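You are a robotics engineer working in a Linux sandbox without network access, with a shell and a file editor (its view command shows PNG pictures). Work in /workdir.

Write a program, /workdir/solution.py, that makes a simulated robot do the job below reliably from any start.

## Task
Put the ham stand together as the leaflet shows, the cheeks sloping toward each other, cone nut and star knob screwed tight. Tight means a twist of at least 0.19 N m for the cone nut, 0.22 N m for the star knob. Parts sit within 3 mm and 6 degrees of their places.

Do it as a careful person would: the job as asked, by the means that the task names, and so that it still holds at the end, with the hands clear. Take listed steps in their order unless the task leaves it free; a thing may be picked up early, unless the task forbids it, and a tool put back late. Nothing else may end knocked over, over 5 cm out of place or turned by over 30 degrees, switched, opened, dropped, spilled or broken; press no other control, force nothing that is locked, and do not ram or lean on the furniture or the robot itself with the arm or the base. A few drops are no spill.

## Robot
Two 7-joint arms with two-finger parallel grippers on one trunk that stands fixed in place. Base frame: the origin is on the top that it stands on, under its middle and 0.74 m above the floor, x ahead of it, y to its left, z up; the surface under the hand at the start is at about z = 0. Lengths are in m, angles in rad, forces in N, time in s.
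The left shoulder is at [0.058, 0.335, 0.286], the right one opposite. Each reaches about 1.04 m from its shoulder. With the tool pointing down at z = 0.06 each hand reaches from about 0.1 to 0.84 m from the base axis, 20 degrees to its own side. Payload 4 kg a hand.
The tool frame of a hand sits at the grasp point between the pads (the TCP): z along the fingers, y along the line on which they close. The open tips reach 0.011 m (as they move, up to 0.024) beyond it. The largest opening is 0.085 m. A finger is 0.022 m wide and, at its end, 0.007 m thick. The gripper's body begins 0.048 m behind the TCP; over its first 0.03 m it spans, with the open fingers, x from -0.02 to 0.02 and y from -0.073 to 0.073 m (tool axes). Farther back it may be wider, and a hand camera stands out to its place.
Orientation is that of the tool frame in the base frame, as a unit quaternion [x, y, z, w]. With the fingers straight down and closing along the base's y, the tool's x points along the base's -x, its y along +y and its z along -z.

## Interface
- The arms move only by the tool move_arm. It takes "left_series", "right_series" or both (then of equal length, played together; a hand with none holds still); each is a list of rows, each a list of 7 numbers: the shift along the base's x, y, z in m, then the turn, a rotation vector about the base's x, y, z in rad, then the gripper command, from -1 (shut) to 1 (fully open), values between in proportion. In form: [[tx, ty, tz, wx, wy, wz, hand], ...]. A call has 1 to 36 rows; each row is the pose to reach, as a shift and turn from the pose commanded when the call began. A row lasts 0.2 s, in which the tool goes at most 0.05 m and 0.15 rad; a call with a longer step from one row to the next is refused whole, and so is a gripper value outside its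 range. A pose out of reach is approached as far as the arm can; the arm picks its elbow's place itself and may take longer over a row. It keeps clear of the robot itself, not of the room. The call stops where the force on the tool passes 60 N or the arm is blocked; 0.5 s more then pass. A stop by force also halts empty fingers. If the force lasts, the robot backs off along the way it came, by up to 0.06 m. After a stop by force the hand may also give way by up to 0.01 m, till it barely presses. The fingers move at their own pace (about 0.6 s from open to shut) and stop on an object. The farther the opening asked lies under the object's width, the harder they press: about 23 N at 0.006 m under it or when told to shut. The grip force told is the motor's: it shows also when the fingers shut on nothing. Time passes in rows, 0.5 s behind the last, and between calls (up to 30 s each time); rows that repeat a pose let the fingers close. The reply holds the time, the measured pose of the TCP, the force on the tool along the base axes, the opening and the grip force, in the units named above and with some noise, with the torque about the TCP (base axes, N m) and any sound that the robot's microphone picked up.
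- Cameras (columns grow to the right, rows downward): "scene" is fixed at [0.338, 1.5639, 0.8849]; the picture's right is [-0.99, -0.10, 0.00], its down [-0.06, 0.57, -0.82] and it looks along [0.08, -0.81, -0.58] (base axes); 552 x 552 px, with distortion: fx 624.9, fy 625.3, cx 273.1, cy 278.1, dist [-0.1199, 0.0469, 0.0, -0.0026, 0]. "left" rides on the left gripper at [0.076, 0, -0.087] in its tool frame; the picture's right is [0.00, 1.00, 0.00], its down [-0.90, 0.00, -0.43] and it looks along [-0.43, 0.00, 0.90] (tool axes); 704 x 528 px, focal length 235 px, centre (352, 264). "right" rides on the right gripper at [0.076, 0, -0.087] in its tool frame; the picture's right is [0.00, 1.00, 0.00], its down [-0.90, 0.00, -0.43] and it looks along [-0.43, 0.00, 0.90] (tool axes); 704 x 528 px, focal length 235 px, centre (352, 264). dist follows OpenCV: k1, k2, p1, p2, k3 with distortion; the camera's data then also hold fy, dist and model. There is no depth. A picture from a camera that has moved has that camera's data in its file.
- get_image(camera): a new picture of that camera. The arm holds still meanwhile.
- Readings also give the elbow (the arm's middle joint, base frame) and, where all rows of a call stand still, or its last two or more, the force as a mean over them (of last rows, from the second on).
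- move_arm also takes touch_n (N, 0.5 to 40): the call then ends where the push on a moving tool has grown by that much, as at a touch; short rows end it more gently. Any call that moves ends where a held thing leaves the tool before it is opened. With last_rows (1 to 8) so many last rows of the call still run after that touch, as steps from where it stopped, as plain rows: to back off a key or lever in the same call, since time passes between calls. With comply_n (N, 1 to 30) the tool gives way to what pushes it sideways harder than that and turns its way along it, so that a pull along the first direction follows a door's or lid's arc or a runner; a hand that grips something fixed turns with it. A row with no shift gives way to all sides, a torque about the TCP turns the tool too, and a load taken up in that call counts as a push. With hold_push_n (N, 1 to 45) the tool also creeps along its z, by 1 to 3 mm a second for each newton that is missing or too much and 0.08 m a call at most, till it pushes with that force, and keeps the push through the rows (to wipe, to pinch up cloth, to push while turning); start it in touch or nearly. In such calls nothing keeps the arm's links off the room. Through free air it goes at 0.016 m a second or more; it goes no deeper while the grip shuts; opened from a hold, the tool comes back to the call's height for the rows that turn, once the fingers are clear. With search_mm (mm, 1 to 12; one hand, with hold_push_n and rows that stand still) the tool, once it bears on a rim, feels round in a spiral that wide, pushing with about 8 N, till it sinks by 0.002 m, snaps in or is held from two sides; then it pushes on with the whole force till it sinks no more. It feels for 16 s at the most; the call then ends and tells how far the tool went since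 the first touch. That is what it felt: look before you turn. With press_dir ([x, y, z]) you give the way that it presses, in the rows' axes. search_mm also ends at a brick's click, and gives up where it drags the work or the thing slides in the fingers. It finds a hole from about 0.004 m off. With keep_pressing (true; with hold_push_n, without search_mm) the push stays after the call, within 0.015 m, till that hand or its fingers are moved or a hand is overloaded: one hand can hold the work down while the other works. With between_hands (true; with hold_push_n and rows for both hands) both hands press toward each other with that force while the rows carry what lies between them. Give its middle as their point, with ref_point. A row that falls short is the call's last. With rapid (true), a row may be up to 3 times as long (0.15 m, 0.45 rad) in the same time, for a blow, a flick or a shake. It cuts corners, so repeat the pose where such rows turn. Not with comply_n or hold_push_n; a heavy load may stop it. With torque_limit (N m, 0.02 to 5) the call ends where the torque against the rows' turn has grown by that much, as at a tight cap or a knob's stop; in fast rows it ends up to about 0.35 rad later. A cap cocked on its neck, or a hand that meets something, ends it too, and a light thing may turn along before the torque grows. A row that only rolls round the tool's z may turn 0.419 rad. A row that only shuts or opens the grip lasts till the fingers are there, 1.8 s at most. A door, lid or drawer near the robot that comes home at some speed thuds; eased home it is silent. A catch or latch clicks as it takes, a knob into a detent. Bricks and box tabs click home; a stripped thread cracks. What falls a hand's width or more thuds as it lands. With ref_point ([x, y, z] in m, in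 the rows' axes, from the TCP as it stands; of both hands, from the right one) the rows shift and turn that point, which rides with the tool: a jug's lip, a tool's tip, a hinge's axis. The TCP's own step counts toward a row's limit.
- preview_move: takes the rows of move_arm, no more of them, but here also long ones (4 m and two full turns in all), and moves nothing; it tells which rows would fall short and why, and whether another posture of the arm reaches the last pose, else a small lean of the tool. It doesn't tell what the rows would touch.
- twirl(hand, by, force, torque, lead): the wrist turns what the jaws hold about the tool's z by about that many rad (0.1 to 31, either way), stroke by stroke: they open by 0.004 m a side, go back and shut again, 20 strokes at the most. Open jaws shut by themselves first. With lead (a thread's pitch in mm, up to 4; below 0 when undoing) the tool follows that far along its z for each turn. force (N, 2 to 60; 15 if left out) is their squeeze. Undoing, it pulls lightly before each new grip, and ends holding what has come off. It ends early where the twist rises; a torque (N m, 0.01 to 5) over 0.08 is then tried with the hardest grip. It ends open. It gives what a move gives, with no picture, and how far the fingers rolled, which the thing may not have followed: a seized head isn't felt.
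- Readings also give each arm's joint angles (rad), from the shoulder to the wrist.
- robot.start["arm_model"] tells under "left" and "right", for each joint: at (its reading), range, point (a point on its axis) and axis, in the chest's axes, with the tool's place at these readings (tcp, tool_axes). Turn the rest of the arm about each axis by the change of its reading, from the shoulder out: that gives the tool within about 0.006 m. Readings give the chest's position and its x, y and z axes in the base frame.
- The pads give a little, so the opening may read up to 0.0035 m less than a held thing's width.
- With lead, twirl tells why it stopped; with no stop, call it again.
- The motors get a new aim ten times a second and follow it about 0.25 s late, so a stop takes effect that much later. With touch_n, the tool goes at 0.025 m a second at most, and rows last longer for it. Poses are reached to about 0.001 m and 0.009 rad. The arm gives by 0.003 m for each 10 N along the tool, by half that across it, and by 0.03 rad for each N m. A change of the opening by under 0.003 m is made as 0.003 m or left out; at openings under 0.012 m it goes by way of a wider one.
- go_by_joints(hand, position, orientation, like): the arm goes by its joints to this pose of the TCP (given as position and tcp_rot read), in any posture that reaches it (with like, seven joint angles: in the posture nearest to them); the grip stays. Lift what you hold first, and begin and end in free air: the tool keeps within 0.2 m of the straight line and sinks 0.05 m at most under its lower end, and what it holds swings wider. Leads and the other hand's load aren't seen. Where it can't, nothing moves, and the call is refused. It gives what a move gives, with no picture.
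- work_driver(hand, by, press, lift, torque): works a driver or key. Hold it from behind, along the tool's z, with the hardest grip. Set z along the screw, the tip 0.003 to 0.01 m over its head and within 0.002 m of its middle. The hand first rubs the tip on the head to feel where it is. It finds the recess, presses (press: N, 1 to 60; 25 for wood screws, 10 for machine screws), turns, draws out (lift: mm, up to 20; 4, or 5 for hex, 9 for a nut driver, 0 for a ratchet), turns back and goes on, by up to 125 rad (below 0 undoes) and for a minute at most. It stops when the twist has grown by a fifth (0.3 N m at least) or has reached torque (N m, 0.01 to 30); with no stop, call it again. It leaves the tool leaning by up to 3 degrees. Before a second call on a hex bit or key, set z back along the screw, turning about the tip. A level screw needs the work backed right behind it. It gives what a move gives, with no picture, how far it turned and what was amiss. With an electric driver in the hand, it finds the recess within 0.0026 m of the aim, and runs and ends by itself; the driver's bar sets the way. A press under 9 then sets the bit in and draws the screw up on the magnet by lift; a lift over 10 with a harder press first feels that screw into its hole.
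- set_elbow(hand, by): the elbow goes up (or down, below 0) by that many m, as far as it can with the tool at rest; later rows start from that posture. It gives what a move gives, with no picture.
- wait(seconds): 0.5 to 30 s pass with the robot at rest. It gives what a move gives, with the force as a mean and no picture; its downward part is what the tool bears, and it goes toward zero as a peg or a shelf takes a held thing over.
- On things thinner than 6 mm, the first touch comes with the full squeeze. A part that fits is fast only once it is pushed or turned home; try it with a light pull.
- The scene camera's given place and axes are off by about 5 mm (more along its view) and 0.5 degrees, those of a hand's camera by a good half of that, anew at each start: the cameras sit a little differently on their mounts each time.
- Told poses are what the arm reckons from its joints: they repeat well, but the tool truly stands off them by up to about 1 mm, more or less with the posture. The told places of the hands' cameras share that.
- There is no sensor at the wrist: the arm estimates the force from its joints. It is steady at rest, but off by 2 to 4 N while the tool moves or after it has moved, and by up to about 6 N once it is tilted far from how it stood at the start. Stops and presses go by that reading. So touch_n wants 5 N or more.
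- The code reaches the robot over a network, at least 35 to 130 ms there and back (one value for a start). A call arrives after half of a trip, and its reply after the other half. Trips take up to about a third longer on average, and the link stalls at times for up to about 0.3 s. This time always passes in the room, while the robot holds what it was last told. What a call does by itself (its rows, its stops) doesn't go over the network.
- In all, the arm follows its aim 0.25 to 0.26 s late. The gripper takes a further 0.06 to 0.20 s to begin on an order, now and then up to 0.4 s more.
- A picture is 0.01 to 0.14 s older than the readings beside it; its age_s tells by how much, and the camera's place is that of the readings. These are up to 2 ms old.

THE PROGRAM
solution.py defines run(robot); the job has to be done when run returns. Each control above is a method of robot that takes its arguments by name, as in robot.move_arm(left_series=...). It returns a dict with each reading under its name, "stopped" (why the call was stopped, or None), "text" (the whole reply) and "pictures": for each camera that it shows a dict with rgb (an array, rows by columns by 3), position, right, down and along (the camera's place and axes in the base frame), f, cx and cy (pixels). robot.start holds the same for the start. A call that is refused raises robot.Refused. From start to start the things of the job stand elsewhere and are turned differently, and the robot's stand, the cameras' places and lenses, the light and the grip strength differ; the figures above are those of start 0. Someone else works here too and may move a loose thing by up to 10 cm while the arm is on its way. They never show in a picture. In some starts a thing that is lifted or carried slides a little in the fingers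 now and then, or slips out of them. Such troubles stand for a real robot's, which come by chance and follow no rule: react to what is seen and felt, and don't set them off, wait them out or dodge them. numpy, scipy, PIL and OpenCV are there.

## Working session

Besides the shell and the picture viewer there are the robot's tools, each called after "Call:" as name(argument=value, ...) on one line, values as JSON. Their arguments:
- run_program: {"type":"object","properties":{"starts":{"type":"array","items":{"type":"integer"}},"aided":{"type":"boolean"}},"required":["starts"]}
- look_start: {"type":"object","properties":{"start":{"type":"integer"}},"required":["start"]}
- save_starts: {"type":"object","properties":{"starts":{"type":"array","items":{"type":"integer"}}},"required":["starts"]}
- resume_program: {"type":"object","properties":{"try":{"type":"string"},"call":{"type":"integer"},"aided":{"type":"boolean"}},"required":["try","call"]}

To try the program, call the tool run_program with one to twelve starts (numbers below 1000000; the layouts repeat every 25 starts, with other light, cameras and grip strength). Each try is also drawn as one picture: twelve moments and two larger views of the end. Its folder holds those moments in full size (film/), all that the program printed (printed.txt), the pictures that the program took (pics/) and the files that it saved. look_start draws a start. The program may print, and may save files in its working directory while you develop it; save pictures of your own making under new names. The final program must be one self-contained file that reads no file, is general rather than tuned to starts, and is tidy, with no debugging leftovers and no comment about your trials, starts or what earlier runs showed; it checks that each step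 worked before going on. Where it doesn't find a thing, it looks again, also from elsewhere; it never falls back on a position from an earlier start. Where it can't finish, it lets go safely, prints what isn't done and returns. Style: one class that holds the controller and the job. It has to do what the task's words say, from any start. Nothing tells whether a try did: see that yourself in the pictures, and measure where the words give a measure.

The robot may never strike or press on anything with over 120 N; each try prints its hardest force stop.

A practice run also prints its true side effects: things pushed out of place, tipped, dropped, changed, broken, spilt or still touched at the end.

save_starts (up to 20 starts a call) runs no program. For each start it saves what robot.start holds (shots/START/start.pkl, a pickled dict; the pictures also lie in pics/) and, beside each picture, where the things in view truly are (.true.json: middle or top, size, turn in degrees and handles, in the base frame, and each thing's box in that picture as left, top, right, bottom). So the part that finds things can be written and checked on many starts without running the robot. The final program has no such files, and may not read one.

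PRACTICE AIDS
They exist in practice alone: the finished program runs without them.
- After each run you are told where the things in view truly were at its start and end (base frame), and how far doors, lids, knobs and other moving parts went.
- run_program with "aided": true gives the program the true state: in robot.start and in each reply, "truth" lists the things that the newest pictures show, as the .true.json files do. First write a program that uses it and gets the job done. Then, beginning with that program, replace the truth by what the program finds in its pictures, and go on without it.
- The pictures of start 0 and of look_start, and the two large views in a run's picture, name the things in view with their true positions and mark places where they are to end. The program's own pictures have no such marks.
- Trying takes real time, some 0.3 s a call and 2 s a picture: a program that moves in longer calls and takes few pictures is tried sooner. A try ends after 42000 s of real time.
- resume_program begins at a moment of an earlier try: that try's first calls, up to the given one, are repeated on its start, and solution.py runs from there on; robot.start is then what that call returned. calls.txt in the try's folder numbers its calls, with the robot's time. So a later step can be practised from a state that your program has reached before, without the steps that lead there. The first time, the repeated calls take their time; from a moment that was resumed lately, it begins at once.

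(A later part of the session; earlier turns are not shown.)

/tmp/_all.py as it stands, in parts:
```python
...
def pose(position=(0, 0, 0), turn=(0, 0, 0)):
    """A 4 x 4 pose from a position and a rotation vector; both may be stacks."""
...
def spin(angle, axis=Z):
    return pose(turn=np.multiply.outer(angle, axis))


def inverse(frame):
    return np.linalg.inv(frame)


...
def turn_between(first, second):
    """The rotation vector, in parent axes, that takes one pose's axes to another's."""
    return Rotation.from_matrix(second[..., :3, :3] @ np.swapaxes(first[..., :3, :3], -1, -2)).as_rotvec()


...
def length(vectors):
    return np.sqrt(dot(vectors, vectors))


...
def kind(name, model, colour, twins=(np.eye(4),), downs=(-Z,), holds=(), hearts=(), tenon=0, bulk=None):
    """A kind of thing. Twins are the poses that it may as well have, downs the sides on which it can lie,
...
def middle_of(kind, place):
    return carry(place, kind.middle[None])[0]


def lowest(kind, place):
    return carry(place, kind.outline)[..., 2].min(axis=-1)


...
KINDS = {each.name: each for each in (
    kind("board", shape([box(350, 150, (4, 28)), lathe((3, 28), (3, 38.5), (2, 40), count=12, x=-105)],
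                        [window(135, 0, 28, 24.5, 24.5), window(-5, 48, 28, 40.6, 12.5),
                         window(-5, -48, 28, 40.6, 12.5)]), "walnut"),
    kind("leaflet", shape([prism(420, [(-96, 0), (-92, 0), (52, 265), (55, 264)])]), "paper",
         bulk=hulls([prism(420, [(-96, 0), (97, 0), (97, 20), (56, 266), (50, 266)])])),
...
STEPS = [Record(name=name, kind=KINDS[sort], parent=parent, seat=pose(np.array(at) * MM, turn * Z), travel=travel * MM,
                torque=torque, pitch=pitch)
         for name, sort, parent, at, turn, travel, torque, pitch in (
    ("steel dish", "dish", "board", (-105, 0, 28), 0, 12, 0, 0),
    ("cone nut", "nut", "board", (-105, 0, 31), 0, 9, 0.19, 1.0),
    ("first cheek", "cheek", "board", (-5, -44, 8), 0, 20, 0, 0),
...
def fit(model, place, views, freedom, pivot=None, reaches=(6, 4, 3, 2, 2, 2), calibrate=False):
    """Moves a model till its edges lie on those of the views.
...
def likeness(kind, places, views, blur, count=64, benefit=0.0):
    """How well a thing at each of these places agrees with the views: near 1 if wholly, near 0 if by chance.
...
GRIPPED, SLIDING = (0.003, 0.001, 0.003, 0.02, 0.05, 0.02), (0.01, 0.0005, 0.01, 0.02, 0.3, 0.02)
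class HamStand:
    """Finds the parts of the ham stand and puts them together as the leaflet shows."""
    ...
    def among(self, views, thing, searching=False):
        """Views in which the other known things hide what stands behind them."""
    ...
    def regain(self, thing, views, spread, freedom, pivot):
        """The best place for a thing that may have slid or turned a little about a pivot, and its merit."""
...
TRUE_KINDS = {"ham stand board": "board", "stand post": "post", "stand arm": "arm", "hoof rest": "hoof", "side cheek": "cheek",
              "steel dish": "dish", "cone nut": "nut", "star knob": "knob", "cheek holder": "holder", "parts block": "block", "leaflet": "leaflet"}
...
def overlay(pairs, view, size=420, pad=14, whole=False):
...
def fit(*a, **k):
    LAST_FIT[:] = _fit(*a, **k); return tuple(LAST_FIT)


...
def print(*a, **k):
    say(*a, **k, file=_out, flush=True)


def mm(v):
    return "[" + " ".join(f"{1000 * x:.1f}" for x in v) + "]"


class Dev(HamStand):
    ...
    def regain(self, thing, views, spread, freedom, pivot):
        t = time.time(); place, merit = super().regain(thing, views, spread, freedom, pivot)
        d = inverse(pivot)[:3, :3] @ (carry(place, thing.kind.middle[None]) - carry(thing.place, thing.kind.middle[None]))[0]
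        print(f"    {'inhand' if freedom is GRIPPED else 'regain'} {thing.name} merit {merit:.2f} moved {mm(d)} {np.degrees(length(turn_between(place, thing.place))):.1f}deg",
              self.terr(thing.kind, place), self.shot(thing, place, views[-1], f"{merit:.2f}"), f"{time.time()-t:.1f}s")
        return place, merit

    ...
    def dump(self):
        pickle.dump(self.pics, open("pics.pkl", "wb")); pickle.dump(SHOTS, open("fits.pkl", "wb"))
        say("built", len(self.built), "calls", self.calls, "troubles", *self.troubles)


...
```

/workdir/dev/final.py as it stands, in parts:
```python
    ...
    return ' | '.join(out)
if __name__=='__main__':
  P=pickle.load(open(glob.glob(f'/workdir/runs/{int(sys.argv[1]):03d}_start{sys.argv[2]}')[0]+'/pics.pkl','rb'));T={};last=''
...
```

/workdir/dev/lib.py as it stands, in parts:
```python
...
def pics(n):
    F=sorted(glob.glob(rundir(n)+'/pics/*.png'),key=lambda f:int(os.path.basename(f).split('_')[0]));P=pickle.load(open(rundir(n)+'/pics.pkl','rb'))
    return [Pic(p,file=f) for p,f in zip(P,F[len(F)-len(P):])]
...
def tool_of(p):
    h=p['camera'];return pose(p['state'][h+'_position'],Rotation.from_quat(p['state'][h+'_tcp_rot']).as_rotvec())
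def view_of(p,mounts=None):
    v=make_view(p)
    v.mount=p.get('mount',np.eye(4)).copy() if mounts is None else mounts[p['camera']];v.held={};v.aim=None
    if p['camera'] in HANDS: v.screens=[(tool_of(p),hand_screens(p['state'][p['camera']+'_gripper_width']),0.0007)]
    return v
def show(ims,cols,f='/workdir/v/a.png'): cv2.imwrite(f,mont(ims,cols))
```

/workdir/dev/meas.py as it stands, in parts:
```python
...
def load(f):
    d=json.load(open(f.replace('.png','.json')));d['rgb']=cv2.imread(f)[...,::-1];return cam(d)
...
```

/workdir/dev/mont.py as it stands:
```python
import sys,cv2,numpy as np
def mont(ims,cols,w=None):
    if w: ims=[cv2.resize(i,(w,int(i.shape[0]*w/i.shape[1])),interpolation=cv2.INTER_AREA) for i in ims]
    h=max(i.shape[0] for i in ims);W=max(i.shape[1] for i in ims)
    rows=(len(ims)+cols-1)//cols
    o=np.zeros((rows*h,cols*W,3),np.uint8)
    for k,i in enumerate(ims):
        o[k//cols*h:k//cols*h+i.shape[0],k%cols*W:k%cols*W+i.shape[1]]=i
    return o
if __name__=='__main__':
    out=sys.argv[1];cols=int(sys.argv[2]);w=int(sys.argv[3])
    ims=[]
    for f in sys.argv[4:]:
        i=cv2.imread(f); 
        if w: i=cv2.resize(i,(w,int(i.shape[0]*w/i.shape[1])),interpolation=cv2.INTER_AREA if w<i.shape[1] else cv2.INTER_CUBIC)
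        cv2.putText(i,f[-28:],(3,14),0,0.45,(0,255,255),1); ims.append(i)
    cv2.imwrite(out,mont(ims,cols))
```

View /workdir/start0/pics/000_scene.png

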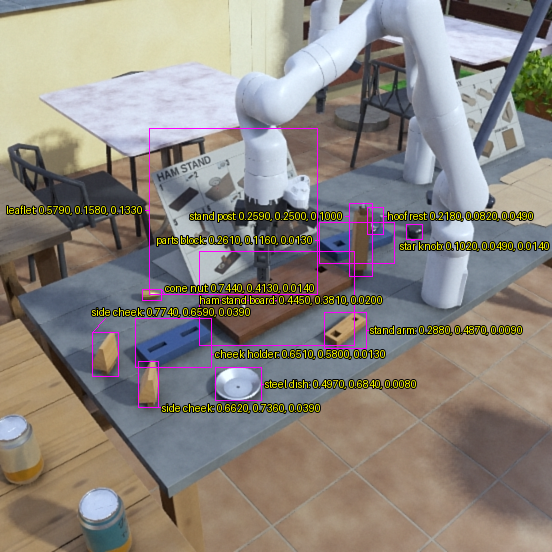

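```bash
cd /workdir && sed -n 99,245p runs/020_start121/log.txt | cut -c1-190
```

```text
===== first cheek call 301 t 720.5
   locate first cheek 301
    regain first cheek merit 0.82 moved [-1.3 -2.2 0.0] 1.1deg err [-0.1 0.9 -0.7] tilt 0/0 dyaw 0 #61 0.6s
    track first cheek 0.72 moved [-0.0 -0.6 0.7] [-0.5 -0.  -0. ] err [-0.1 0.6 -0.0] tilt 0/0 dyaw 0 #62
   inspect first cheek False [61.3 -246.2 -7.2] 162.4deg
   plan first cheek right cost 0.00 direct True grip [0.0 -4.0 50.7] z[ 0.  0. -1.] w0.052000000000000005 lean 0 0.0s
    track first cheek 0.77 moved [-0.6 0.5 0.0] [-0.  -0.  -0.3] err [-0.7 1.1 0.0] tilt 0/0 dyaw 0 #63
    inhand first cheek merit 0.99 moved [-1.5 -1.2 1.2] 6.7deg err [-1.4 0.2 -0.5] tilt 7/0 dyaw 0 #64 0.3s
    inhand first cheek merit 1.02 moved [0.9 0.4 2.5] 18.7deg err [1.4 0.1 -2.7] tilt 19/7 dyaw -0 #65 0.3s
    track board 0.82 moved [0.7 0.4 -0.3] [-0.   0.2  0.1] err [0.3 1.2 1.0] tilt 0/0 dyaw 0 #66
    inhand first cheek merit 0.99 moved [-0.2 0.1 -0.6] 0.5deg err [1.4 -0.3 -2.5] tilt 1/12 dyaw -0 #67 0.3s
    track board 0.86 moved [-0.2 -0.5 0.0] [-0.1 -0.  -0.2] err [0.1 0.7 1.0] tilt 0/0 dyaw 0 #68
    inhand first cheek merit 0.82 moved [0.3 -0.0 0.2] 0.7deg err [1.2 -0.5 -2.7] tilt 1/12 dyaw -0 #69 0.3s
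    lower True [-0.3 0.5 19.1] F[1.3 0.5 0.2]
    lower True [0.5 -0.2 19.3] F[-0.1  1.5 -0.3]
    lower True [0.8 0.3 19.0] F[ 0.4  0.6 -0.9]
    lower True [-0.1 -1.0 19.1] F[-0.7  1.  -1.6]
    lower True [-0.2 1.3 18.6] F[-0.3 -0.7 -2.2]
    lower True [-0.2 -0.7 19.1] F[ 0.6  0.  -3.3]
    lower True [-0.7 -0.4 19.1] F[-1.3 -0.9 -0.6]
    lower True [-0.9 1.1 18.5] F[-0.7  1.  -0.1]
    lower True [-0.4 1.6 18.6] F[-1.3  0.4 -1.6]
    lower True [-0.3 1.3 18.9] F[-1.1 -0.9 -0.6]
    lower True [0.6 1.3 19.2] F[-1.6  1.  -0.9]
    lower True [-0.5 0.3 18.8] F[ 0.7  1.3 -0.5]
    lower True [1.3 -0.7 19.4] F[-0.2 -0.8 -1.1]
    lower True [0.5 -1.6 19.4] F[ 0.5 -0.1 -0.7]
    lower True [-0.6 0.2 19.1] F[ 0.4  1.1 -1.9]
    lower True [-0.8 0.1 19.2] F[-2.   0.6 -1.3]
    lower True [0.1 0.7 19.1] F[ 0.1  1.9 -1.7]
    lower True [2.1 0.6 19.9] F[-0.2  0.5  0.6]
    lower True [-1.0 -2.3 19.7] F[ 0.6 -0.6 -1.3]
    lower True [2.0 -1.1 19.5] F[ 0.4 -0.1 -2. ]
first cheek: the first cheek doesn't go in; trying again
!! TROUBLE 397 RuntimeError: the first cheek doesn't go in
    inhand first cheek merit 0.81 moved [-0.0 -0.1 0.0] 0.8deg err [1.1 -0.6 -1.8] tilt 1/12 dyaw 0 #70 0.3s
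   set_down 399
    inhand first cheek merit 1.04 moved [-0.2 -0.2 -0.1] 0.7deg err [0.9 0.2 -2.1] tilt 1/11 dyaw -0 #71 0.3s
   locate first cheek 410
    regain first cheek merit 0.24 moved [-7.5 12.6 -20.0] 2.9deg err [-9.0 -44.4 2.0] tilt 3/90 dyaw 0 <<<BAD #72 0.6s
    seek first cheek v2 r0.12 merit 0.79 err [-0.0 1.1 -0.1] tilt 89/90 dyaw -0 #73 0.6s
    regain first cheek merit 0.05 moved [-2.7 1.9 -1.7] 3.7deg err [-4.2 -55.2 20.4] tilt 1/90 dyaw 2 <<<BAD #74 1.2s
    seek first cheek v4 r0.19 merit 0.89 err [0.1 1.4 -0.2] tilt 89/90 dyaw -0 #75 1.4s
    track first cheek 0.82 moved [0.3 0.1 0.8] [-0.8 -0.5  0.1] err [0.3 1.5 0.0] tilt 90/90 dyaw -0 #76
   locate first cheek 429
    regain first cheek merit 0.85 moved [-0.5 -0.3 -0.5] 1.5deg err [-0.3 1.2 -0.5] tilt 89/90 dyaw 0 #77 0.6s
    track first cheek 0.79 moved [-0.3 -0.1 1.4] [-1.4  0.4 -0.3] err [-0.3 1.1 0.0] tilt 90/90 dyaw -0 #78
   inspect first cheek False [127.4 -118.7 -29.8] 93.1deg
   plan first cheek right cost 6.10 direct False grip [0.0 7.8 51.8] z[ 0.   -0.87 -0.5 ] w0.052000000000000005 lean 30 1.2s
    track first cheek 0.83 moved [0.5 0.5 0.0] [ 0.   0.  -0.2] err [0.3 1.6 0.0] tilt 90/90 dyaw -0 #79
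    inhand first cheek merit 0.99 moved [-0.7 -0.5 1.5] 1.0deg err [0.9 1.7 -0.4] tilt 89/90 dyaw 0 #80 0.3s
   set_down 453
  [455] move_arm {} [602.8 -430.3 139.2] F [-0.2, 0.5, -1.0] T [0.2, 0.24, 0.3] w 0.0 2.2 heard: thud | stopped in row 5 (right hand): the held thing left the tool; the commanded pose is now
first cheek: the first cheek slipped out of the fingers; trying again
!! TROUBLE 455 RuntimeError: the first cheek slipped out of the fingers
   locate first cheek 461
    regain first cheek merit 0.01 moved [1.0 -0.8 -0.2] 0.8deg err [148.5 69.2 7.5] tilt 73/90 dyaw 22 <<<BAD #81 0.6s
    seek first cheek v2 r0.12 merit 0.29 err [16.0 4.9 13.0] tilt 0/90 dyaw 26 <<<BAD #82 0.6s
    seek first cheek v2 r0.12 tumbled merit 0.69 err [1.3 0.5 1.2] tilt 90/90 dyaw 36 #83 0.6s
    regain first cheek merit 0.03 moved [6.9 16.0 15.4] 7.2deg err [154.4 86.1 23.1] tilt 70/90 dyaw 31 <<<BAD #84 0.8s
    seek first cheek v4 r0.19 merit 0.77 err [0.4 0.5 -0.7] tilt 90/90 dyaw -21 #85 1.1s
    track first cheek 0.70 moved [-0.0 0.1 1.0] [-0.6 -0.2  0.1] err [0.3 0.5 -0.0] tilt 90/90 dyaw 36 #86
   locate first cheek 480
    regain first cheek merit 0.78 moved [-0.1 0.4 -0.1] 0.6deg err [0.2 0.9 -0.1] tilt 90/90 dyaw 12 #87 0.6s
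    track first cheek 0.74 moved [-0.1 -0.1 0.0] [-0.3  0.2  0. ] err [0.1 0.8 -0.0] tilt 90/90 dyaw -5 #88
   inspect first cheek False [-35.2 -289.0 -19.8] 102.0deg
   plan first cheek right cost 7.52 direct False grip [-23.4 0.0 28.0] z[ 1.  0. -0.] w0.032 lean 0 1.1s
    track first cheek 0.83 moved [1.0 0.3 0.0] [-0.   0.   0.2] err [1.0 0.9 0.0] tilt 90/90 dyaw -41 #89
    inhand first cheek merit 0.75 moved [-1.0 -1.3 1.5] 0.6deg err [-0.5 1.8 -0.8] tilt 90/90 dyaw -4 #90 0.3s
   set_down 502
  [502] travel FAILED right [ 0.6187 -0.6222  0.0758] z[ 0.     0.008 -1.   ] yaw -90.32 [-0.529, 0.606, -0.15, 1.789, 0.124, 0.757, -0.11] slack 2.26
first cheek: the way to a free spot is blocked; trying again
!! TROUBLE 502 RuntimeError: the way to a free spot is blocked
    inhand first cheek merit 0.77 moved [-0.9 -0.1 0.6] 0.5deg err [-0.4 1.6 -1.9] tilt 91/90 dyaw -25 #91 0.3s
   set_down 504
    inhand first cheek merit 0.80 moved [-0.4 0.9 0.8] 0.4deg err [-155.7 101.6 12.2] tilt 90/0 dyaw 25 <<<BAD #92 0.3s
   locate first cheek 516
    regain first cheek merit 0.77 moved [-0.6 -1.4 0.6] 0.3deg err [-156.3 99.4 -14.6] tilt 90/0 dyaw 3 <<<BAD #93 0.6s
    track first cheek 0.70 moved [0.0 0.1 1.5] [0.  0.2 0.2] err [-156.4 99.5 -13.0] tilt 90/0 dyaw -34 <<<BAD #94
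   inspect first cheek False [124.4 -389.3 -19.8] 138.2deg
   plan first cheek right cost 2.18 direct True grip [-11.7 0.0 48.3] z[ 0.5   0.   -0.87] w0.032 lean 60 0.0s
    track first cheek 0.83 moved [-0.4 0.8 0.0] [ 0.  -0.  -0.9] err [-156.2 100.3 -13.0] tilt 90/0 dyaw -33 <<<BAD #95
    inhand first cheek merit 0.86 moved [-0.2 -0.5 1.2] 1.1deg err [-156.1 99.6 31.2] tilt 91/0 dyaw 23 <<<BAD #96 0.3s
    inhand first cheek merit 0.71 moved [0.8 -2.2 -0.3] 2.8deg err [0.2 3.2 1.8] tilt 3/2 dyaw -2 #97 0.3s
    track board 0.87 moved [-0.3 0.6 -0.0] [ 0.2 -0.6  0.4] err [-0.4 1.3 1.0] tilt 0/0 dyaw 0 #98
    inhand first cheek merit 0.66 moved [-0.4 0.2 -0.2] 0.2deg err [0.6 3.3 1.4] tilt 0/4 dyaw -2 #99 0.3s
    track board 0.87 moved [0.0 -0.1 0.1] [ 0.  -0.1  0. ] err [-0.4 1.2 1.1] tilt 0/0 dyaw 0 #100
    inhand first cheek merit 0.59 moved [0.3 -0.1 0.1] 1.2deg err [0.1 3.7 1.2] tilt 1/4 dyaw -2 #101 0.3s
    lower True [0.2 -0.2 24.3] F[-2.7 -1.4  0.1]
    lower True [-0.4 -0.4 24.6] F[-3.5 -0.9 -1. ]
    lower True [-0.1 1.9 21.7] F[-2.8  1.  -0.7]
    lower True [-1.3 1.1 21.7] F[-1.3  1.1 -0.5]
    lower True [0.7 2.1 21.9] F[-0.6 -0.6 -0.1]
    lower True [0.8 -0.1 24.0] F[-1.  -1.7 -0.4]
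    lower True [0.5 -1.2 24.5] F[-0.6 -0.2  1.1]
    lower True [-1.6 -0.8 24.3] F[-2.9 -0.8  0.1]
    lower True [-1.0 1.5 23.0] F[-4.1 -1.  -0.4]
    lower True [2.1 0.4 24.2] F[-3.2 -2.  -0.5]
    lower True [-0.6 -1.4 24.3] F[-1.5 -1.1  0.5]
    lower True [1.1 -0.0 24.6] F[-2.2 -2.5 -1.8]
    lower True [1.1 -1.2 24.2] F[-1.6  0.  -0.5]
    lower True [-0.8 1.7 22.9] F[-2.9  1.2 -2.1]
    lower True [1.2 1.9 23.7] F[-3.1  0.2 -0.6]
    lower True [0.5 2.1 23.6] F[-1.1 -0.7 -0.3]
    lower True [0.4 -1.9 24.2] F[-1.9 -0.1 -0.8]
    lower True [-0.2 -0.4 24.1] F[-1.5 -0.6 -0.7]
    lower True [-1.8 0.8 23.0] F[-1.3 -0.3  0.2]
    lower True [0.9 0.2 24.1] F[-1.5  0.5 -2.5]
first cheek: the first cheek doesn't go in; trying again
!! TROUBLE 613 RuntimeError: the first cheek doesn't go in
    inhand first cheek merit 0.66 moved [1.9 0.1 0.1] 2.2deg err [1.0 3.3 1.6] tilt 2/1 dyaw -2 #102 0.3s
   set_down 615
    inhand first cheek merit 0.71 moved [0.1 0.1 0.2] 0.4deg err [-1.1 2.6 1.5] tilt 0/3 dyaw -2 #103 0.3s
   locate first cheek 625
    regain first cheek merit 0.90 moved [3.0 2.2 -6.7] 1.9deg err [-0.2 1.1 -1.2] tilt 0/0 dyaw 0 #104 0.6s
    track first cheek 0.73 moved [-0.0 -0.2 1.2] [ 0.3 -0.2  0.3] err [-0.4 0.8 -0.0] tilt 0/0 dyaw 1 #105
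   inspect first cheek False [-19.5 123.7 -6.8] 33.2deg
   plan first cheek right cost 0.00 direct True grip [0.0 -4.0 50.7] z[ 0.  0. -1.] w0.052000000000000005 lean 0 0.0s
    track first cheek 0.89 moved [0.1 0.4 0.0] [-0.   0.  -0.7] err [-0.3 1.2 -0.0] tilt 0/0 dyaw -0 #106
    inhand first cheek merit 1.04 moved [1.0 -1.4 3.1] 8.4deg err [0.9 1.5 -2.4] tilt 9/1 dyaw 0 #107 0.4s
    inhand first cheek merit 1.02 moved [-0.5 0.5 -0.5] 0.7deg err [1.0 0.3 -1.6] tilt 1/8 dyaw -1 #108 0.3s
    track board 0.86 moved [-0.3 -0.6 -0.0] [-0.2  0.6 -0.2] err [0.5 0.6 1.1] tilt 0/0 dyaw 0 #109
    inhand first cheek merit 0.86 moved [0.2 -0.2 0.1] 0.7deg err [0.8 0.7 -2.3] tilt 1/8 dyaw 0 #110 0.3s
    lower True [-0.0 0.4 19.3] F[-1.3 -1.   1.3]
    lower True [-0.5 -0.0 19.3] F[-0.8 -1.3 -0.1]
    lower True [0.1 -0.5 19.7] F[-1.4 -1.3 -0.1]
    lower True [-0.3 0.6 19.2] F[-2.1 -0.2 -1.6]
    lower True [0.3 -0.8 19.2] F[-2.2  1.1 -0.1]
    lower True [1.6 -0.1 19.4] F[-0.4  0.  -0.1]
    lower True [0.9 1.2 19.3] F[-1.5  1.3  0.7]
    lower True [-0.1 0.4 19.0] F[-3.   0.1  0.4]
    lower True [1.5 0.6 19.3] F[-0.4 -0.3 -0.5]
    lower True [-0.4 -0.5 19.3] F[-0.7  0.9 -2.3]
    lower True [-1.9 1.0 19.8] F[-1.9 -0.5 -1.5]
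    lower True [1.6 -1.3 19.5] F[-0.3  0.7 -2.2]
    lower True [-0.2 -0.1 19.2] F[-0.4 -1.1 -0.5]
    lower True [-0.2 1.5 19.2] F[-0.6  0.4  1.2]
    lower True [-0.1 2.2 19.2] F[-0.9 -0.1 -0.3]
    lower True [-0.7 -1.6 19.7] F[-0.7 -0.4 -1.9]
    lower True [0.9 0.9 19.2] F[-1.7  0.  -0.7]
    lower True [-2.5 -0.2 19.9] F[-2.6 -0.9 -0.5]
    lower True [0.2 -2.1 19.5] F[-1.  -0.3 -0.2]
    lower True [1.5 0.2 19.5] F[ 0.  -0.1 -0.4]
first cheek: the first cheek doesn't go in; trying again
!! TROUBLE 711 RuntimeError: the first cheek doesn't go in
    inhand first cheek merit 0.83 moved [0.3 -0.3 0.4] 0.8deg err [0.9 -0.0 -2.6] tilt 1/8 dyaw -0 #111 0.3s
   set_down 713
```

```bash
cd /workdir && cat dev/lib.py dev/fits.py; ls dev; python3 -c "
import pickle
P=pickle.load(open('runs/020_start121/pics.pkl','rb'));print(len(P),P[40].keys());print(P[40]['truth'][0]); print(P[40]['state'].keys())"; ls runs/020_start121/pics | head
```

```text
import glob,sys,os
for f in sorted(glob.glob('/workdir/dev/src/*.py')):
    pass
_src=''.join(open(f).read() for f in sorted(glob.glob('/workdir/dev/src/*.py')))+open('/workdir/dev/aid.py').read()
open('/tmp/_all.py','w').write(_src)
exec(compile(_src,'/tmp/_all.py','exec'))
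from mont import mont
def rundir(n): return glob.glob(f'/workdir/runs/{n:03d}_*' if isinstance(n,int) else f'/workdir/runs/{n[0]:03d}_start{n[1]}')[0]
class Pic(dict):
    def __missing__(s,k):
        if k!='rgb':raise KeyError(k)
        s['rgb']=cv2.imread(s['file'])[...,::-1];return s['rgb']
def pics(n):
    F=sorted(glob.glob(rundir(n)+'/pics/*.png'),key=lambda f:int(os.path.basename(f).split('_')[0]));P=pickle.load(open(rundir(n)+'/pics.pkl','rb'))
    return [Pic(p,file=f) for p,f in zip(P,F[len(F)-len(P):])]
def pic(n,call): return min(pics(n),key=lambda p:abs(p['call']-call))
def saved(n,name='state'): return Record(**pickle.load(open(rundir(n)+f'/{name}.pkl','rb')))
def tool_of(p):
    h=p['camera'];return pose(p['state'][h+'_position'],Rotation.from_quat(p['state'][h+'_tcp_rot']).as_rotvec())
def view_of(p,mounts=None):
    v=make_view(p)
    v.mount=p.get('mount',np.eye(4)).copy() if mounts is None else mounts[p['camera']];v.held={};v.aim=None
    if p['camera'] in HANDS: v.screens=[(tool_of(p),hand_screens(p['state'][p['camera']+'_gripper_width']),0.0007)]
    return v
def show(ims,cols,f='/workdir/v/a.png'): cv2.imwrite(f,mont(ims,cols))
import sys,glob,pickle,cv2
from mont import mont
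# fits.py RUN START idx...
d=f'/workdir/runs/{int(sys.argv[1]):03d}_start{sys.argv[2]}';S=pickle.load(open(d+'/fits.pkl','rb'))
idx=[]
for a in sys.argv[3:]:
    idx+=list(range(int(a.split('-')[0]),int(a.split('-')[-1])+1))
cv2.imwrite('/workdir/v/a.png',mont([cv2.imdecode(S[i],1) for i in idx],min(5,len(idx))))
aid.py
base.py
build.sh
col.py
det1.py
dims.py
dims2.py
e1.py
final.py
fits.py
lay.py
lib.py
m1.py
m2.py
m3.py
m4.py
meas.py
mock.py
mont.py
mount0L.pkl
mount4L.pkl
plantest.py
src
stats.py
truth.py
x1.py
x2.py
363 dict_keys(['position', 'right', 'down', 'along', 'f', 'cx', 'cy', 'age_s', 'camera', 'truth', 'call', 'state', 'things', 'mount'])
{'name': 'ham stand board', 'centre': [0.51, -0.264, 0.02], 'size': [0.35, 0.15, 0.04], 'yaw': -151.0, 'tilt': 0, 'foot_top_z': [0.0, 0.04]}
dict_keys(['left_position', 'left_tcp_rot', 'left_wrist_force', 'left_wrist_torque', 'left_gripper_width', 'left_grasp_force', 'left_joint angles', 'left_elbow', 'right_position', 'right_tcp_rot', 'right_wrist_force', 'right_wrist_torque', 'right_gripper_width', 'right_grasp_force', 'right_joint angles', 'right_elbow', 'left_mean force', 'right_mean force'])
000_left.json
000_left.png
000_right.json
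000_right.png
000_scene.json
000_scene.png
013_right.json
013_right.png
018_right.json
018_right.png
```

```bash
cd /workdir/dev && cat > inhand.py <<'EOF'
from lib import *
NAMES={s.name:s.kind for s in STEPS}; NAMES.update({n:KINDS[n] for n in ("board","block","holder","leaflet")})
class R: 
    start=pickle.load(open('/workdir/shots/0/start.pkl','rb'))
def job_at(p):
    j=HamStand(R); j.things={n:Record(name=n,kind=NAMES[n],place=q.copy()) for n,q in p['things'].items()}; return j
def cases(runs,kinds=None):
    for r in runs:
        for p in pics(r):
            h=p['camera']
            if h=='scene' or p['state'][h+'_grasp_force']<8 or p['state'][h+'_gripper_width']<.002: continue
            T=tool_of(p)
            n=min((n for n in p['things'] if NAMES[n].grips),key=lambda n:length(middle_of(NAMES[n],p['things'][n])-T[:3,3]))
            k=NAMES[n]
            if kinds and k.name not in kinds: continue
            tr=[t for t in p['truth'] if TRUE_KINDS.get(t['name'])==k.name and length(np.array(t['centre'])-middle_of(k,p['things'][n]))<.03]
            if tr: yield r,p,n,tr[0]
def tilt(P): return np.degrees(np.arccos(P[2,2].clip(-1,1)))
if __name__=='__main__':
    ims=[]
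    for r,p,n,t in cases([(20,100),(20,104),(20,113),(20,121)],sys.argv[1].split(',')):
        j=job_at(p);th=j.things[n];v=view_of(p)
        place,merit=j.regain(th,[v],SLIDING,GRIPPED,tool_of(p))
        print(len(ims),r,p['call'],n,f"m{merit:.2f} prior {tilt(th.place):.1f} fit {tilt(place):.1f} true {t['tilt']}",mm(middle_of(th.kind,place)-t['centre']),'<<<' if abs(tilt(place)-t['tilt'])>2 else '')
        im=overlay([(th.kind.model,place)],v,300,25);cv2.putText(im,str(len(ims)),(3,14),0,.5,(0,255,255),1);ims.append(im)
    pickle.dump(ims,open('/tmp/ims.pkl','wb'))
EOF
OMP_NUM_THREADS=1 python3 inhand.py cheek
```

```text
0 (20, 100) 303 first cheek m0.54 prior 0.3 fit 3.4 true 1 [-1.5 0.1 0.4] <<<
1 (20, 100) 307 first cheek m0.68 prior 0.4 fit 5.9 true 3 [-0.0 -0.9 -1.3] <<<
2 (20, 100) 309 first cheek m0.70 prior 0.2 fit 12.1 true 3 [-0.3 -0.1 -1.7] <<<
3 (20, 100) 313 first cheek m0.80 prior 1.1 fit 4.7 true 2 [-0.1 -0.5 -0.6] <<<
4 (20, 104) 239 first cheek m1.05 prior 0.3 fit 0.2 true 0 [0.5 0.1 -1.4] 
5 (20, 104) 243 first cheek m0.98 prior 0.8 fit 6.5 true 7 [1.4 0.8 -1.8] 
6 (20, 104) 245 first cheek m0.94 prior 0.4 fit 6.5 true 7 [0.6 1.3 -1.8] 
7 (20, 104) 307 first cheek m0.95 prior 0.3 fit 7.0 true 7 [1.0 0.9 -1.9] 
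8 (20, 104) 311 first cheek m0.87 prior 0.4 fit 7.5 true 7 [1.1 1.1 -1.9] 
9 (20, 104) 359 first cheek m0.94 prior 117.7 fit 117.8 true 118 [1.3 -0.1 -0.7] 
10 (20, 104) 389 first cheek m0.89 prior 117.7 fit 118.0 true 118 [1.2 0.4 -1.1] 
11 (20, 104) 397 first cheek m0.80 prior 117.4 fit 117.7 true 117 [2.2 1.4 -0.9] 
12 (20, 104) 427 first cheek m0.97 prior 117.6 fit 117.1 true 117 [1.3 1.9 -1.4] 
13 (20, 104) 434 first cheek m0.91 prior 0.4 fit 0.7 true 1 [0.5 0.8 -0.9] 
14 (20, 104) 458 first cheek m0.90 prior 0.2 fit 1.1 true 1 [1.7 1.2 -2.0] 
15 (20, 104) 467 first cheek m0.95 prior 0.2 fit 7.3 true 7 [1.0 0.6 -1.7] 
16 (20, 104) 469 first cheek m0.98 prior 0.5 fit 6.0 true 6 [0.9 0.9 -2.0] 
17 (20, 104) 473 first cheek m0.92 prior 0.5 fit 1.6 true 2 [1.4 0.7 -1.2] 
18 (20, 104) 477 first cheek m1.02 prior 0.7 fit 11.9 true 12 [0.9 0.6 -1.7] 
19 (20, 104) 479 first cheek m1.00 prior 0.3 fit 10.4 true 10 [0.9 0.7 -1.2] 
20 (20, 104) 483 first cheek m1.03 prior 0.2 fit 0.4 true 1 [0.4 1.3 -1.3] 
21 (20, 104) 485 first cheek m1.05 prior 0.2 fit 0.6 true 1 [1.1 1.1 -0.9] 
22 (20, 104) 488 first cheek m1.00 prior 0.2 fit 0.2 true 0 [1.1 0.6 -1.2] 
23 (20, 104) 527 second cheek m0.70 prior 0.0 fit 1.4 true 0 [1.0 0.2 -1.3] 
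24 (20, 104) 531 second cheek m0.85 prior 0.6 fit 2.7 true 4 [2.1 1.1 -1.2] 
25 (20, 104) 533 second cheek m0.86 prior 0.4 fit 4.0 true 5 [1.6 0.7 -0.9] 
26 (20, 104) 552 second cheek m0.87 prior 0.2 fit 5.5 true 5 [1.8 0.8 -1.5] 
27 (20, 113) 259 first cheek m1.03 prior 0.1 fit 0.0 true 0 [1.2 1.1 0.3] 
28 (20, 113) 267 first cheek m0.85 prior 0.5 fit 0.2 true 0 [-0.0 1.5 0.3] 
29 (20, 113) 269 first cheek m0.85 prior 0.2 fit 0.2 true 0 [0.3 1.5 -0.3] 
30 (20, 113) 278 first cheek m0.83 prior 0.2 fit 0.2 true 0 [0.3 1.8 0.0] 
31 (20, 113) 315 second cheek m0.87 prior 0.4 fit 2.0 true 0 [2.5 1.0 1.1] 
32 (20, 113) 319 second cheek m0.90 prior 0.1 fit 1.1 true 1 [0.6 1.7 -0.9] 
33 (20, 113) 321 second cheek m0.90 prior 0.6 fit 0.2 true 1 [1.2 -0.5 1.8] 
34 (20, 113) 331 second cheek m1.02 prior 0.4 fit 1.2 true 2 [0.6 0.4 0.7] 
35 (20, 121) 324 first cheek m0.84 prior 0.1 fit 0.7 true 0 [-1.6 0.9 -0.9] 
36 (20, 121) 331 first cheek m0.95 prior 0.2 fit 6.4 true 7 [0.7 1.6 -0.8] 
37 (20, 121) 335 first cheek m0.97 prior 0.5 fit 11.5 true 12 [0.6 1.3 -0.8] 
38 (20, 121) 337 first cheek m0.88 prior 0.5 fit 12.1 true 12 [0.2 1.1 -1.1] 
39 (20, 121) 399 first cheek m0.87 prior 0.3 fit 10.7 true 12 [0.4 0.9 0.3] 
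40 (20, 121) 403 first cheek m0.91 prior 0.3 fit 9.5 true 11 [1.1 1.3 0.3] 
41 (20, 121) 453 first cheek m0.97 prior 90.0 fit 89.3 true 90 [1.0 1.7 -0.5] 
42 (20, 121) 502 first cheek m0.79 prior 89.8 fit 89.9 true 90 [-0.7 1.9 -0.7] 
43 (20, 121) 504 first cheek m0.79 prior 90.7 fit 90.2 true 90 [-0.3 1.6 -1.5] 
44 (20, 121) 509 first cheek m0.78 prior 89.8 fit 89.2 true 90 [0.3 2.2 -1.7] 
45 (20, 121) 540 first cheek m0.81 prior 90.4 fit 90.8 true 91 [1.0 1.8 0.2] 
46 (20, 121) 547 first cheek m0.63 prior 0.4 fit 11.9 true 2 [-1.4 1.0 -4.2] <<<
47 (20, 121) 551 first cheek m0.62 prior 0.3 fit 0.4 true 4 [0.4 3.2 1.2] <<<
48 (20, 121) 553 first cheek m0.71 prior 0.5 fit 19.8 true 4 [-1.7 2.8 -7.4] <<<
49 (20, 121) 615 first cheek m0.66 prior 0.6 fit 19.5 true 1 [-1.4 2.2 -7.9] <<<
50 (20, 121) 618 first cheek m0.75 prior 0.2 fit 19.6 true 3 [-2.8 -0.1 -7.1] <<<
51 (20, 121) 646 first cheek m0.92 prior 0.3 fit 0.9 true 1 [-0.2 2.0 -1.3] 
52 (20, 121) 649 first cheek m0.96 prior 0.4 fit 8.0 true 8 [0.6 1.2 -0.3] 
53 (20, 121) 651 first cheek m0.88 prior 0.6 fit 7.9 true 8 [0.4 1.5 -0.8] 
54 (20, 121) 713 first cheek m0.81 prior 0.5 fit 7.3 true 8 [0.4 1.0 -0.7] 
55 (20, 121) 716 first cheek m0.95 prior 0.5 fit 5.4 true 6 [0.7 1.0 -0.1] 
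56 (20, 121) 766 first cheek m0.88 prior 117.3 fit 115.5 true 118 [0.9 0.7 -2.1] <<<
57 (20, 121) 773 first cheek m0.86 prior 117.6 fit 119.3 true 121 [-0.8 1.6 -1.1] 
58 (20, 121) 797 first cheek m0.93 prior 117.6 fit 117.1 true 118 [0.8 -0.1 -1.0] 
59 (20, 121) 805 first cheek m0.83 prior 0.5 fit 6.0 true 2 [-1.0 -1.6 -0.7] <<<
60 (20, 121) 809 first cheek m0.75 prior 0.3 fit 1.0 true 5 [-0.8 -0.9 -0.3] <<<
61 (20, 121) 811 first cheek m0.81 prior 0.3 fit 2.0 true 7 [-1.2 -0.6 -0.1] <<<
62 (20, 121) 873 first cheek m0.77 prior 0.2 fit 2.1 true 8 [-0.6 -1.0 -0.2] <<<
63 (20, 121) 876 first cheek m0.77 prior 0.1 fit 1.6 true 7 [-0.4 -1.5 -0.5] <<<
64 (20, 121) 916 first cheek m0.94 prior 117.6 fit 116.6 true 118 [0.3 1.1 -0.9] 
65 (20, 121) 922 first cheek m0.87 prior 117.5 fit 119.6 true 121 [-1.2 1.6 -1.3] 
66 (20, 121) 948 first cheek m0.97 prior 117.6 fit 117.1 true 118 [0.4 -0.1 -1.7] 
67 (20, 121) 997 first cheek m0.81 prior 117.5 fit 116.5 true 118 [-0.7 1.3 -1.2] 
68 (20, 121) 1000 first cheek m0.82 prior 117.3 fit 118.7 true 120 [-1.5 1.6 -1.0] 
69 (20, 121) 1025 first cheek m0.98 prior 117.7 fit 117.0 true 118 [1.5 0.5 -1.4] 
70 (20, 121) 1032 first cheek m0.82 prior 0.4 fit 2.8 true 2 [-0.0 -2.1 0.1] 
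71 (20, 121) 1035 first cheek m0.76 prior 0.5 fit 1.1 true 6 [-0.9 -1.3 -0.1] <<<
72 (20, 121) 1037 first cheek m0.74 prior 0.2 fit 2.6 true 7 [-0.7 -1.9 -0.9] <<<
73 (20, 121) 1068 first cheek m0.82 prior 0.4 fit 6.8 true 7 [-1.1 0.5 -1.5] 
74 (20, 121) 1124 second cheek m0.92 prior 0.4 fit 0.5 true 0 [0.1 2.0 -0.3] 
75 (20, 121) 1173 second cheek m0.80 prior 90.0 fit 90.3 true 90 [-0.3 -0.4 -0.2] 
76 (20, 121) 1175 second cheek m0.80 prior 90.3 fit 90.2 true 90 [-0.3 0.1 -0.5] 
77 (20, 121) 1212 second cheek m0.80 prior 89.7 fit 89.8 true 90 [-0.0 -0.6 -0.2] 
78 (20, 121) 1214 second cheek m0.77 prior 89.9 fit 89.9 true 90 [0.2 0.4 -0.9] 
79 (20, 121) 1249 second cheek m0.80 prior 90.2 fit 90.5 true 90 [0.1 1.9 -0.3] 
80 (20, 121) 1251 second cheek m0.83 prior 78.6 fit 90.4 true 90 [-0.4 1.9 0.2] 
81 (20, 121) 1256 second cheek m0.69 prior 0.2 fit 10.9 true 9 [-2.0 7.5 5.2] 
82 (20, 121) 1288 second cheek m0.72 prior 0.3 fit 0.4 true 0 [-0.2 1.6 -0.7] 
83 (20, 121) 1293 second cheek m0.88 prior 0.5 fit 3.4 true 3 [0.4 1.1 -1.2] 
84 (20, 121) 1295 second cheek m0.93 prior 0.6 fit 3.6 true 3 [1.0 1.2 -0.3] 
85 (20, 121) 1298 second cheek m0.60 prior 0.1 fit 1.5 true 2 [1.6 -5.5 10.7] 
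86 (20, 121) 1300 second cheek m0.62 prior 0.3 fit 0.2 true 4 [1.0 -4.3 8.6] <<<
87 (20, 121) 1362 second cheek m0.60 prior 0.6 fit 0.4 true 3 [1.9 -4.5 8.9] <<<
88 (20, 121) 1365 second cheek m0.76 prior 0.3 fit 2.1 true 4 [1.2 -1.7 5.4] 
89 (20, 121) 1405 second cheek m0.81 prior 117.3 fit 115.5 true 118 [-1.5 1.3 -1.0] <<<
90 (20, 121) 1410 second cheek m0.86 prior 117.4 fit 119.5 true 121 [-0.9 2.3 -0.6] 
91 (20, 121) 1467 second cheek m0.98 prior 117.7 fit 116.6 true 117 [0.7 -1.0 -0.4] 
92 (20, 121) 1473 second cheek m0.67 prior 0.3 fit 2.3 true 2 [-0.5 -2.4 0.4] 
93 (20, 121) 1501 second cheek m0.96 prior 0.1 fit 0.2 true 0 [0.3 -0.7 0.7] 
94 (20, 121) 1507 second cheek m0.87 prior 0.5 fit 0.4 true 0 [1.6 -1.0 0.2] 
95 (20, 121) 1509 second cheek m0.95 prior 1.0 fit 1.0 true 1 [0.6 -0.2 0.9] 
96 (20, 121) 1512 second cheek m0.92 prior 0.4 fit 0.4 true 0 [1.0 -1.2 0.7] 
97 (20, 121) 1552 second cheek m0.94 prior 0.2 fit 0.2 true 0 [0.2 1.7 -0.9] 
98 (20, 121) 1558 second cheek m0.75 prior 0.4 fit 9.7 true 9 [-1.3 0.6 0.1] 
99 (20, 121) 1562 second cheek m0.53 prior 0.5 fit 5.6 true 6 [-1.2 1.1 -0.8] 
100 (20, 121) 1564 second cheek m0.77 prior 0.4 fit 29.1 true 7 [-2.1 0.4 25.5] <<<
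101 (20, 121) 1568 second cheek m0.60 prior 0.6 fit 1.4 true 3 [1.0 -4.4 10.9] 
102 (20, 121) 1570 second cheek m0.69 prior 0.7 fit 3.0 true 3 [-1.6 0.4 -0.2] 
103 (20, 121) 1573 second cheek m0.72 prior 0.4 fit 5.5 true 6 [-1.0 0.1 -0.6] 
```

```bash
cd /workdir/dev && rm -f ../v/a.png; python3 -c "
import pickle,cv2
from mont import mont
I=pickle.load(open('/tmp/ims.pkl','rb'))
cv2.imwrite('/workdir/v/a.png',mont([I[i] for i in (0,1,2,37,46,47,48,59,60,62,72,81,85,100,101)],5))"
```

```text
(no output)
```

View /workdir/v/a.png

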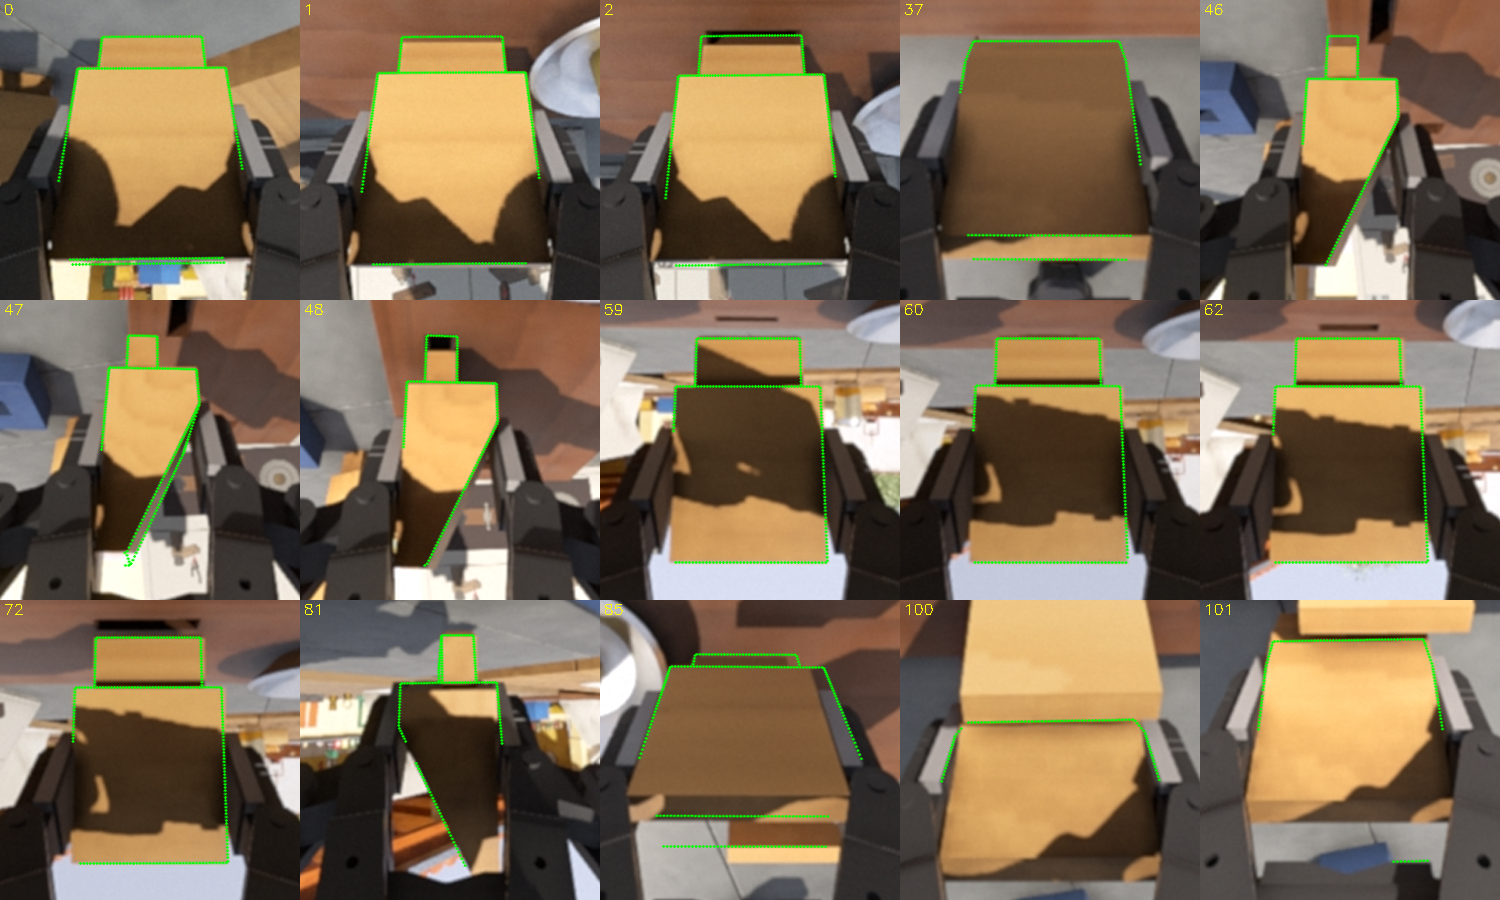

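```bash
cd /workdir/dev && cat > ih2.py <<'EOF'
from inhand import *
C=list(cases([(20,100),(20,104),(20,113),(20,121)],['cheek']))
ims=[]
for i in map(int,sys.argv[1:]):
    r,p,n,t=C[i];j=job_at(p);th=j.things[n];v=view_of(p);T=tool_of(p);V=j.among([v],th,True)
    print(i,t['tilt'],t['centre'],t['foot_top_z'],'tool z',T[:3,2].round(2),'x',T[:3,0].round(2),'w',p['state'][p['camera']+'_gripper_width'])
    piv=T@pose((0,0,.01))
    for a in range(-12,13,3):
        g=piv@spin(np.radians(a),Y)@inverse(piv)@th.place
        pl,s=fit(th.kind.model,g,V,(.003,.001,.003,.02,.0001,.02),piv)
        print(f"  {a} sup {s:.3f} like {likeness(th.kind,pl[None],V,.0005)[0]:.3f} tilt {tilt(pl):.1f}",np.degrees(turn_between(inverse(T)@th.place,inverse(T)@pl)).round(1),mm(middle_of(th.kind,pl)-t['centre']),mm(T[:3,:3].T@(middle_of(th.kind,pl)-middle_of(th.kind,th.place))), f"{1000*lowest(th.kind,pl):.1f}")
    ims.append(overlay([(th.kind.model,th.place)],v,700,25))
show(ims,2)
EOF
rm -f ../v/a.png; OMP_NUM_THREADS=1 python3 ih2.py 62 2
```

```text
62 8 [0.495, -0.226, 0.111] [0.07, 0.152] tool z [ 0.38 -0.66 -0.64] x [-0.32  0.56 -0.77] w 0.052
  -12 sup 0.551 like 0.507 tilt 12.2 [ -0.5 -12.    0.1] [0.7 0.5 2.4] [-1.2 1.1 2.2] 73.0
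  -9 sup 0.552 like 0.499 tilt 9.2 [-0.5 -9.   0.2] [1.0 -0.3 1.8] [-1.3 1.0 3.2] 72.5
  -6 sup 0.429 like 0.472 tilt 6.2 [ 0. -6.  0.] [-2.6 3.8 2.6] [1.5 -0.2 -1.5] 73.7
  -3 sup 0.498 like 0.577 tilt 3.7 [ 1.4 -3.  -1.3] [-1.4 2.8 1.2] [1.6 0.4 0.6] 72.0
  0 sup 0.648 like 0.551 tilt 0.5 [-0.4 -0.   0.3] [0.4 -0.3 0.1] [0.2 0.5 4.0] 71.9
  3 sup 0.758 like 0.665 tilt 2.8 [-0.5  3.   0. ] [-0.5 -1.0 -0.3] [0.3 -0.7 4.4] 71.6
  6 sup 0.714 like 0.644 tilt 5.8 [-0.5  6.   0.4] [-0.9 0.2 -0.8] [1.5 -0.4 3.7] 71.0
  9 sup 0.699 like 0.609 tilt 8.8 [-0.6  9.   0.3] [-1.4 1.3 -1.2] [2.6 -0.4 3.1] 70.8
  12 sup 0.614 like 0.582 tilt 11.8 [-0.5 12.  -0. ] [0.1 -1.0 -0.4] [0.3 -0.2 4.7] 71.9
2 3 [0.418, 0.413, 0.074] [0.034, 0.114] tool z [ 0.32 -0.31 -0.89] x [-0.64  0.62 -0.45] w 0.0521
  -12 sup 0.351 like 0.439 tilt 12.1 [  0.1 -12.   -0.1] [-3.1 2.7 2.3] [1.4 0.1 -2.5] 36.0
  -9 sup 0.512 like 0.525 tilt 9.1 [ 0.6 -9.   0. ] [-3.2 2.8 2.6] [1.4 0.1 -2.8] 36.2
  -6 sup 0.516 like 0.442 tilt 6.1 [ 0.7 -6.   0. ] [-2.1 1.7 1.5] [0.5 0.1 -1.2] 35.4
  -3 sup 0.542 like 0.504 tilt 3.2 [ 0.7 -3.   0. ] [-1.5 1.0 0.6] [0.1 0.0 0.0] 34.9
  0 sup 0.763 like 0.590 tilt 0.2 [0.1 0.  0.1] [-1.7 1.2 1.0] [0.2 0.0 -0.4] 35.9
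  3 sup 0.710 like 0.558 tilt 2.9 [-0.3  3.  -0.1] [-0.8 0.3 -0.1] [-0.5 -0.1 1.1] 34.9
  6 sup 0.658 like 0.623 tilt 5.9 [-0.5  6.  -0.2] [-0.9 0.4 -0.1] [-0.4 0.0 1.1] 34.8
  9 sup 0.669 like 0.617 tilt 8.9 [-0.  9. -0.] [-0.6 0.1 -0.9] [-0.4 -0.0 2.0] 34.2
  12 sup 0.681 like 0.641 tilt 11.9 [ 0.5 12.   0.1] [-1.4 0.5 -0.6] [0.2 -0.3 1.3] 34.8
```

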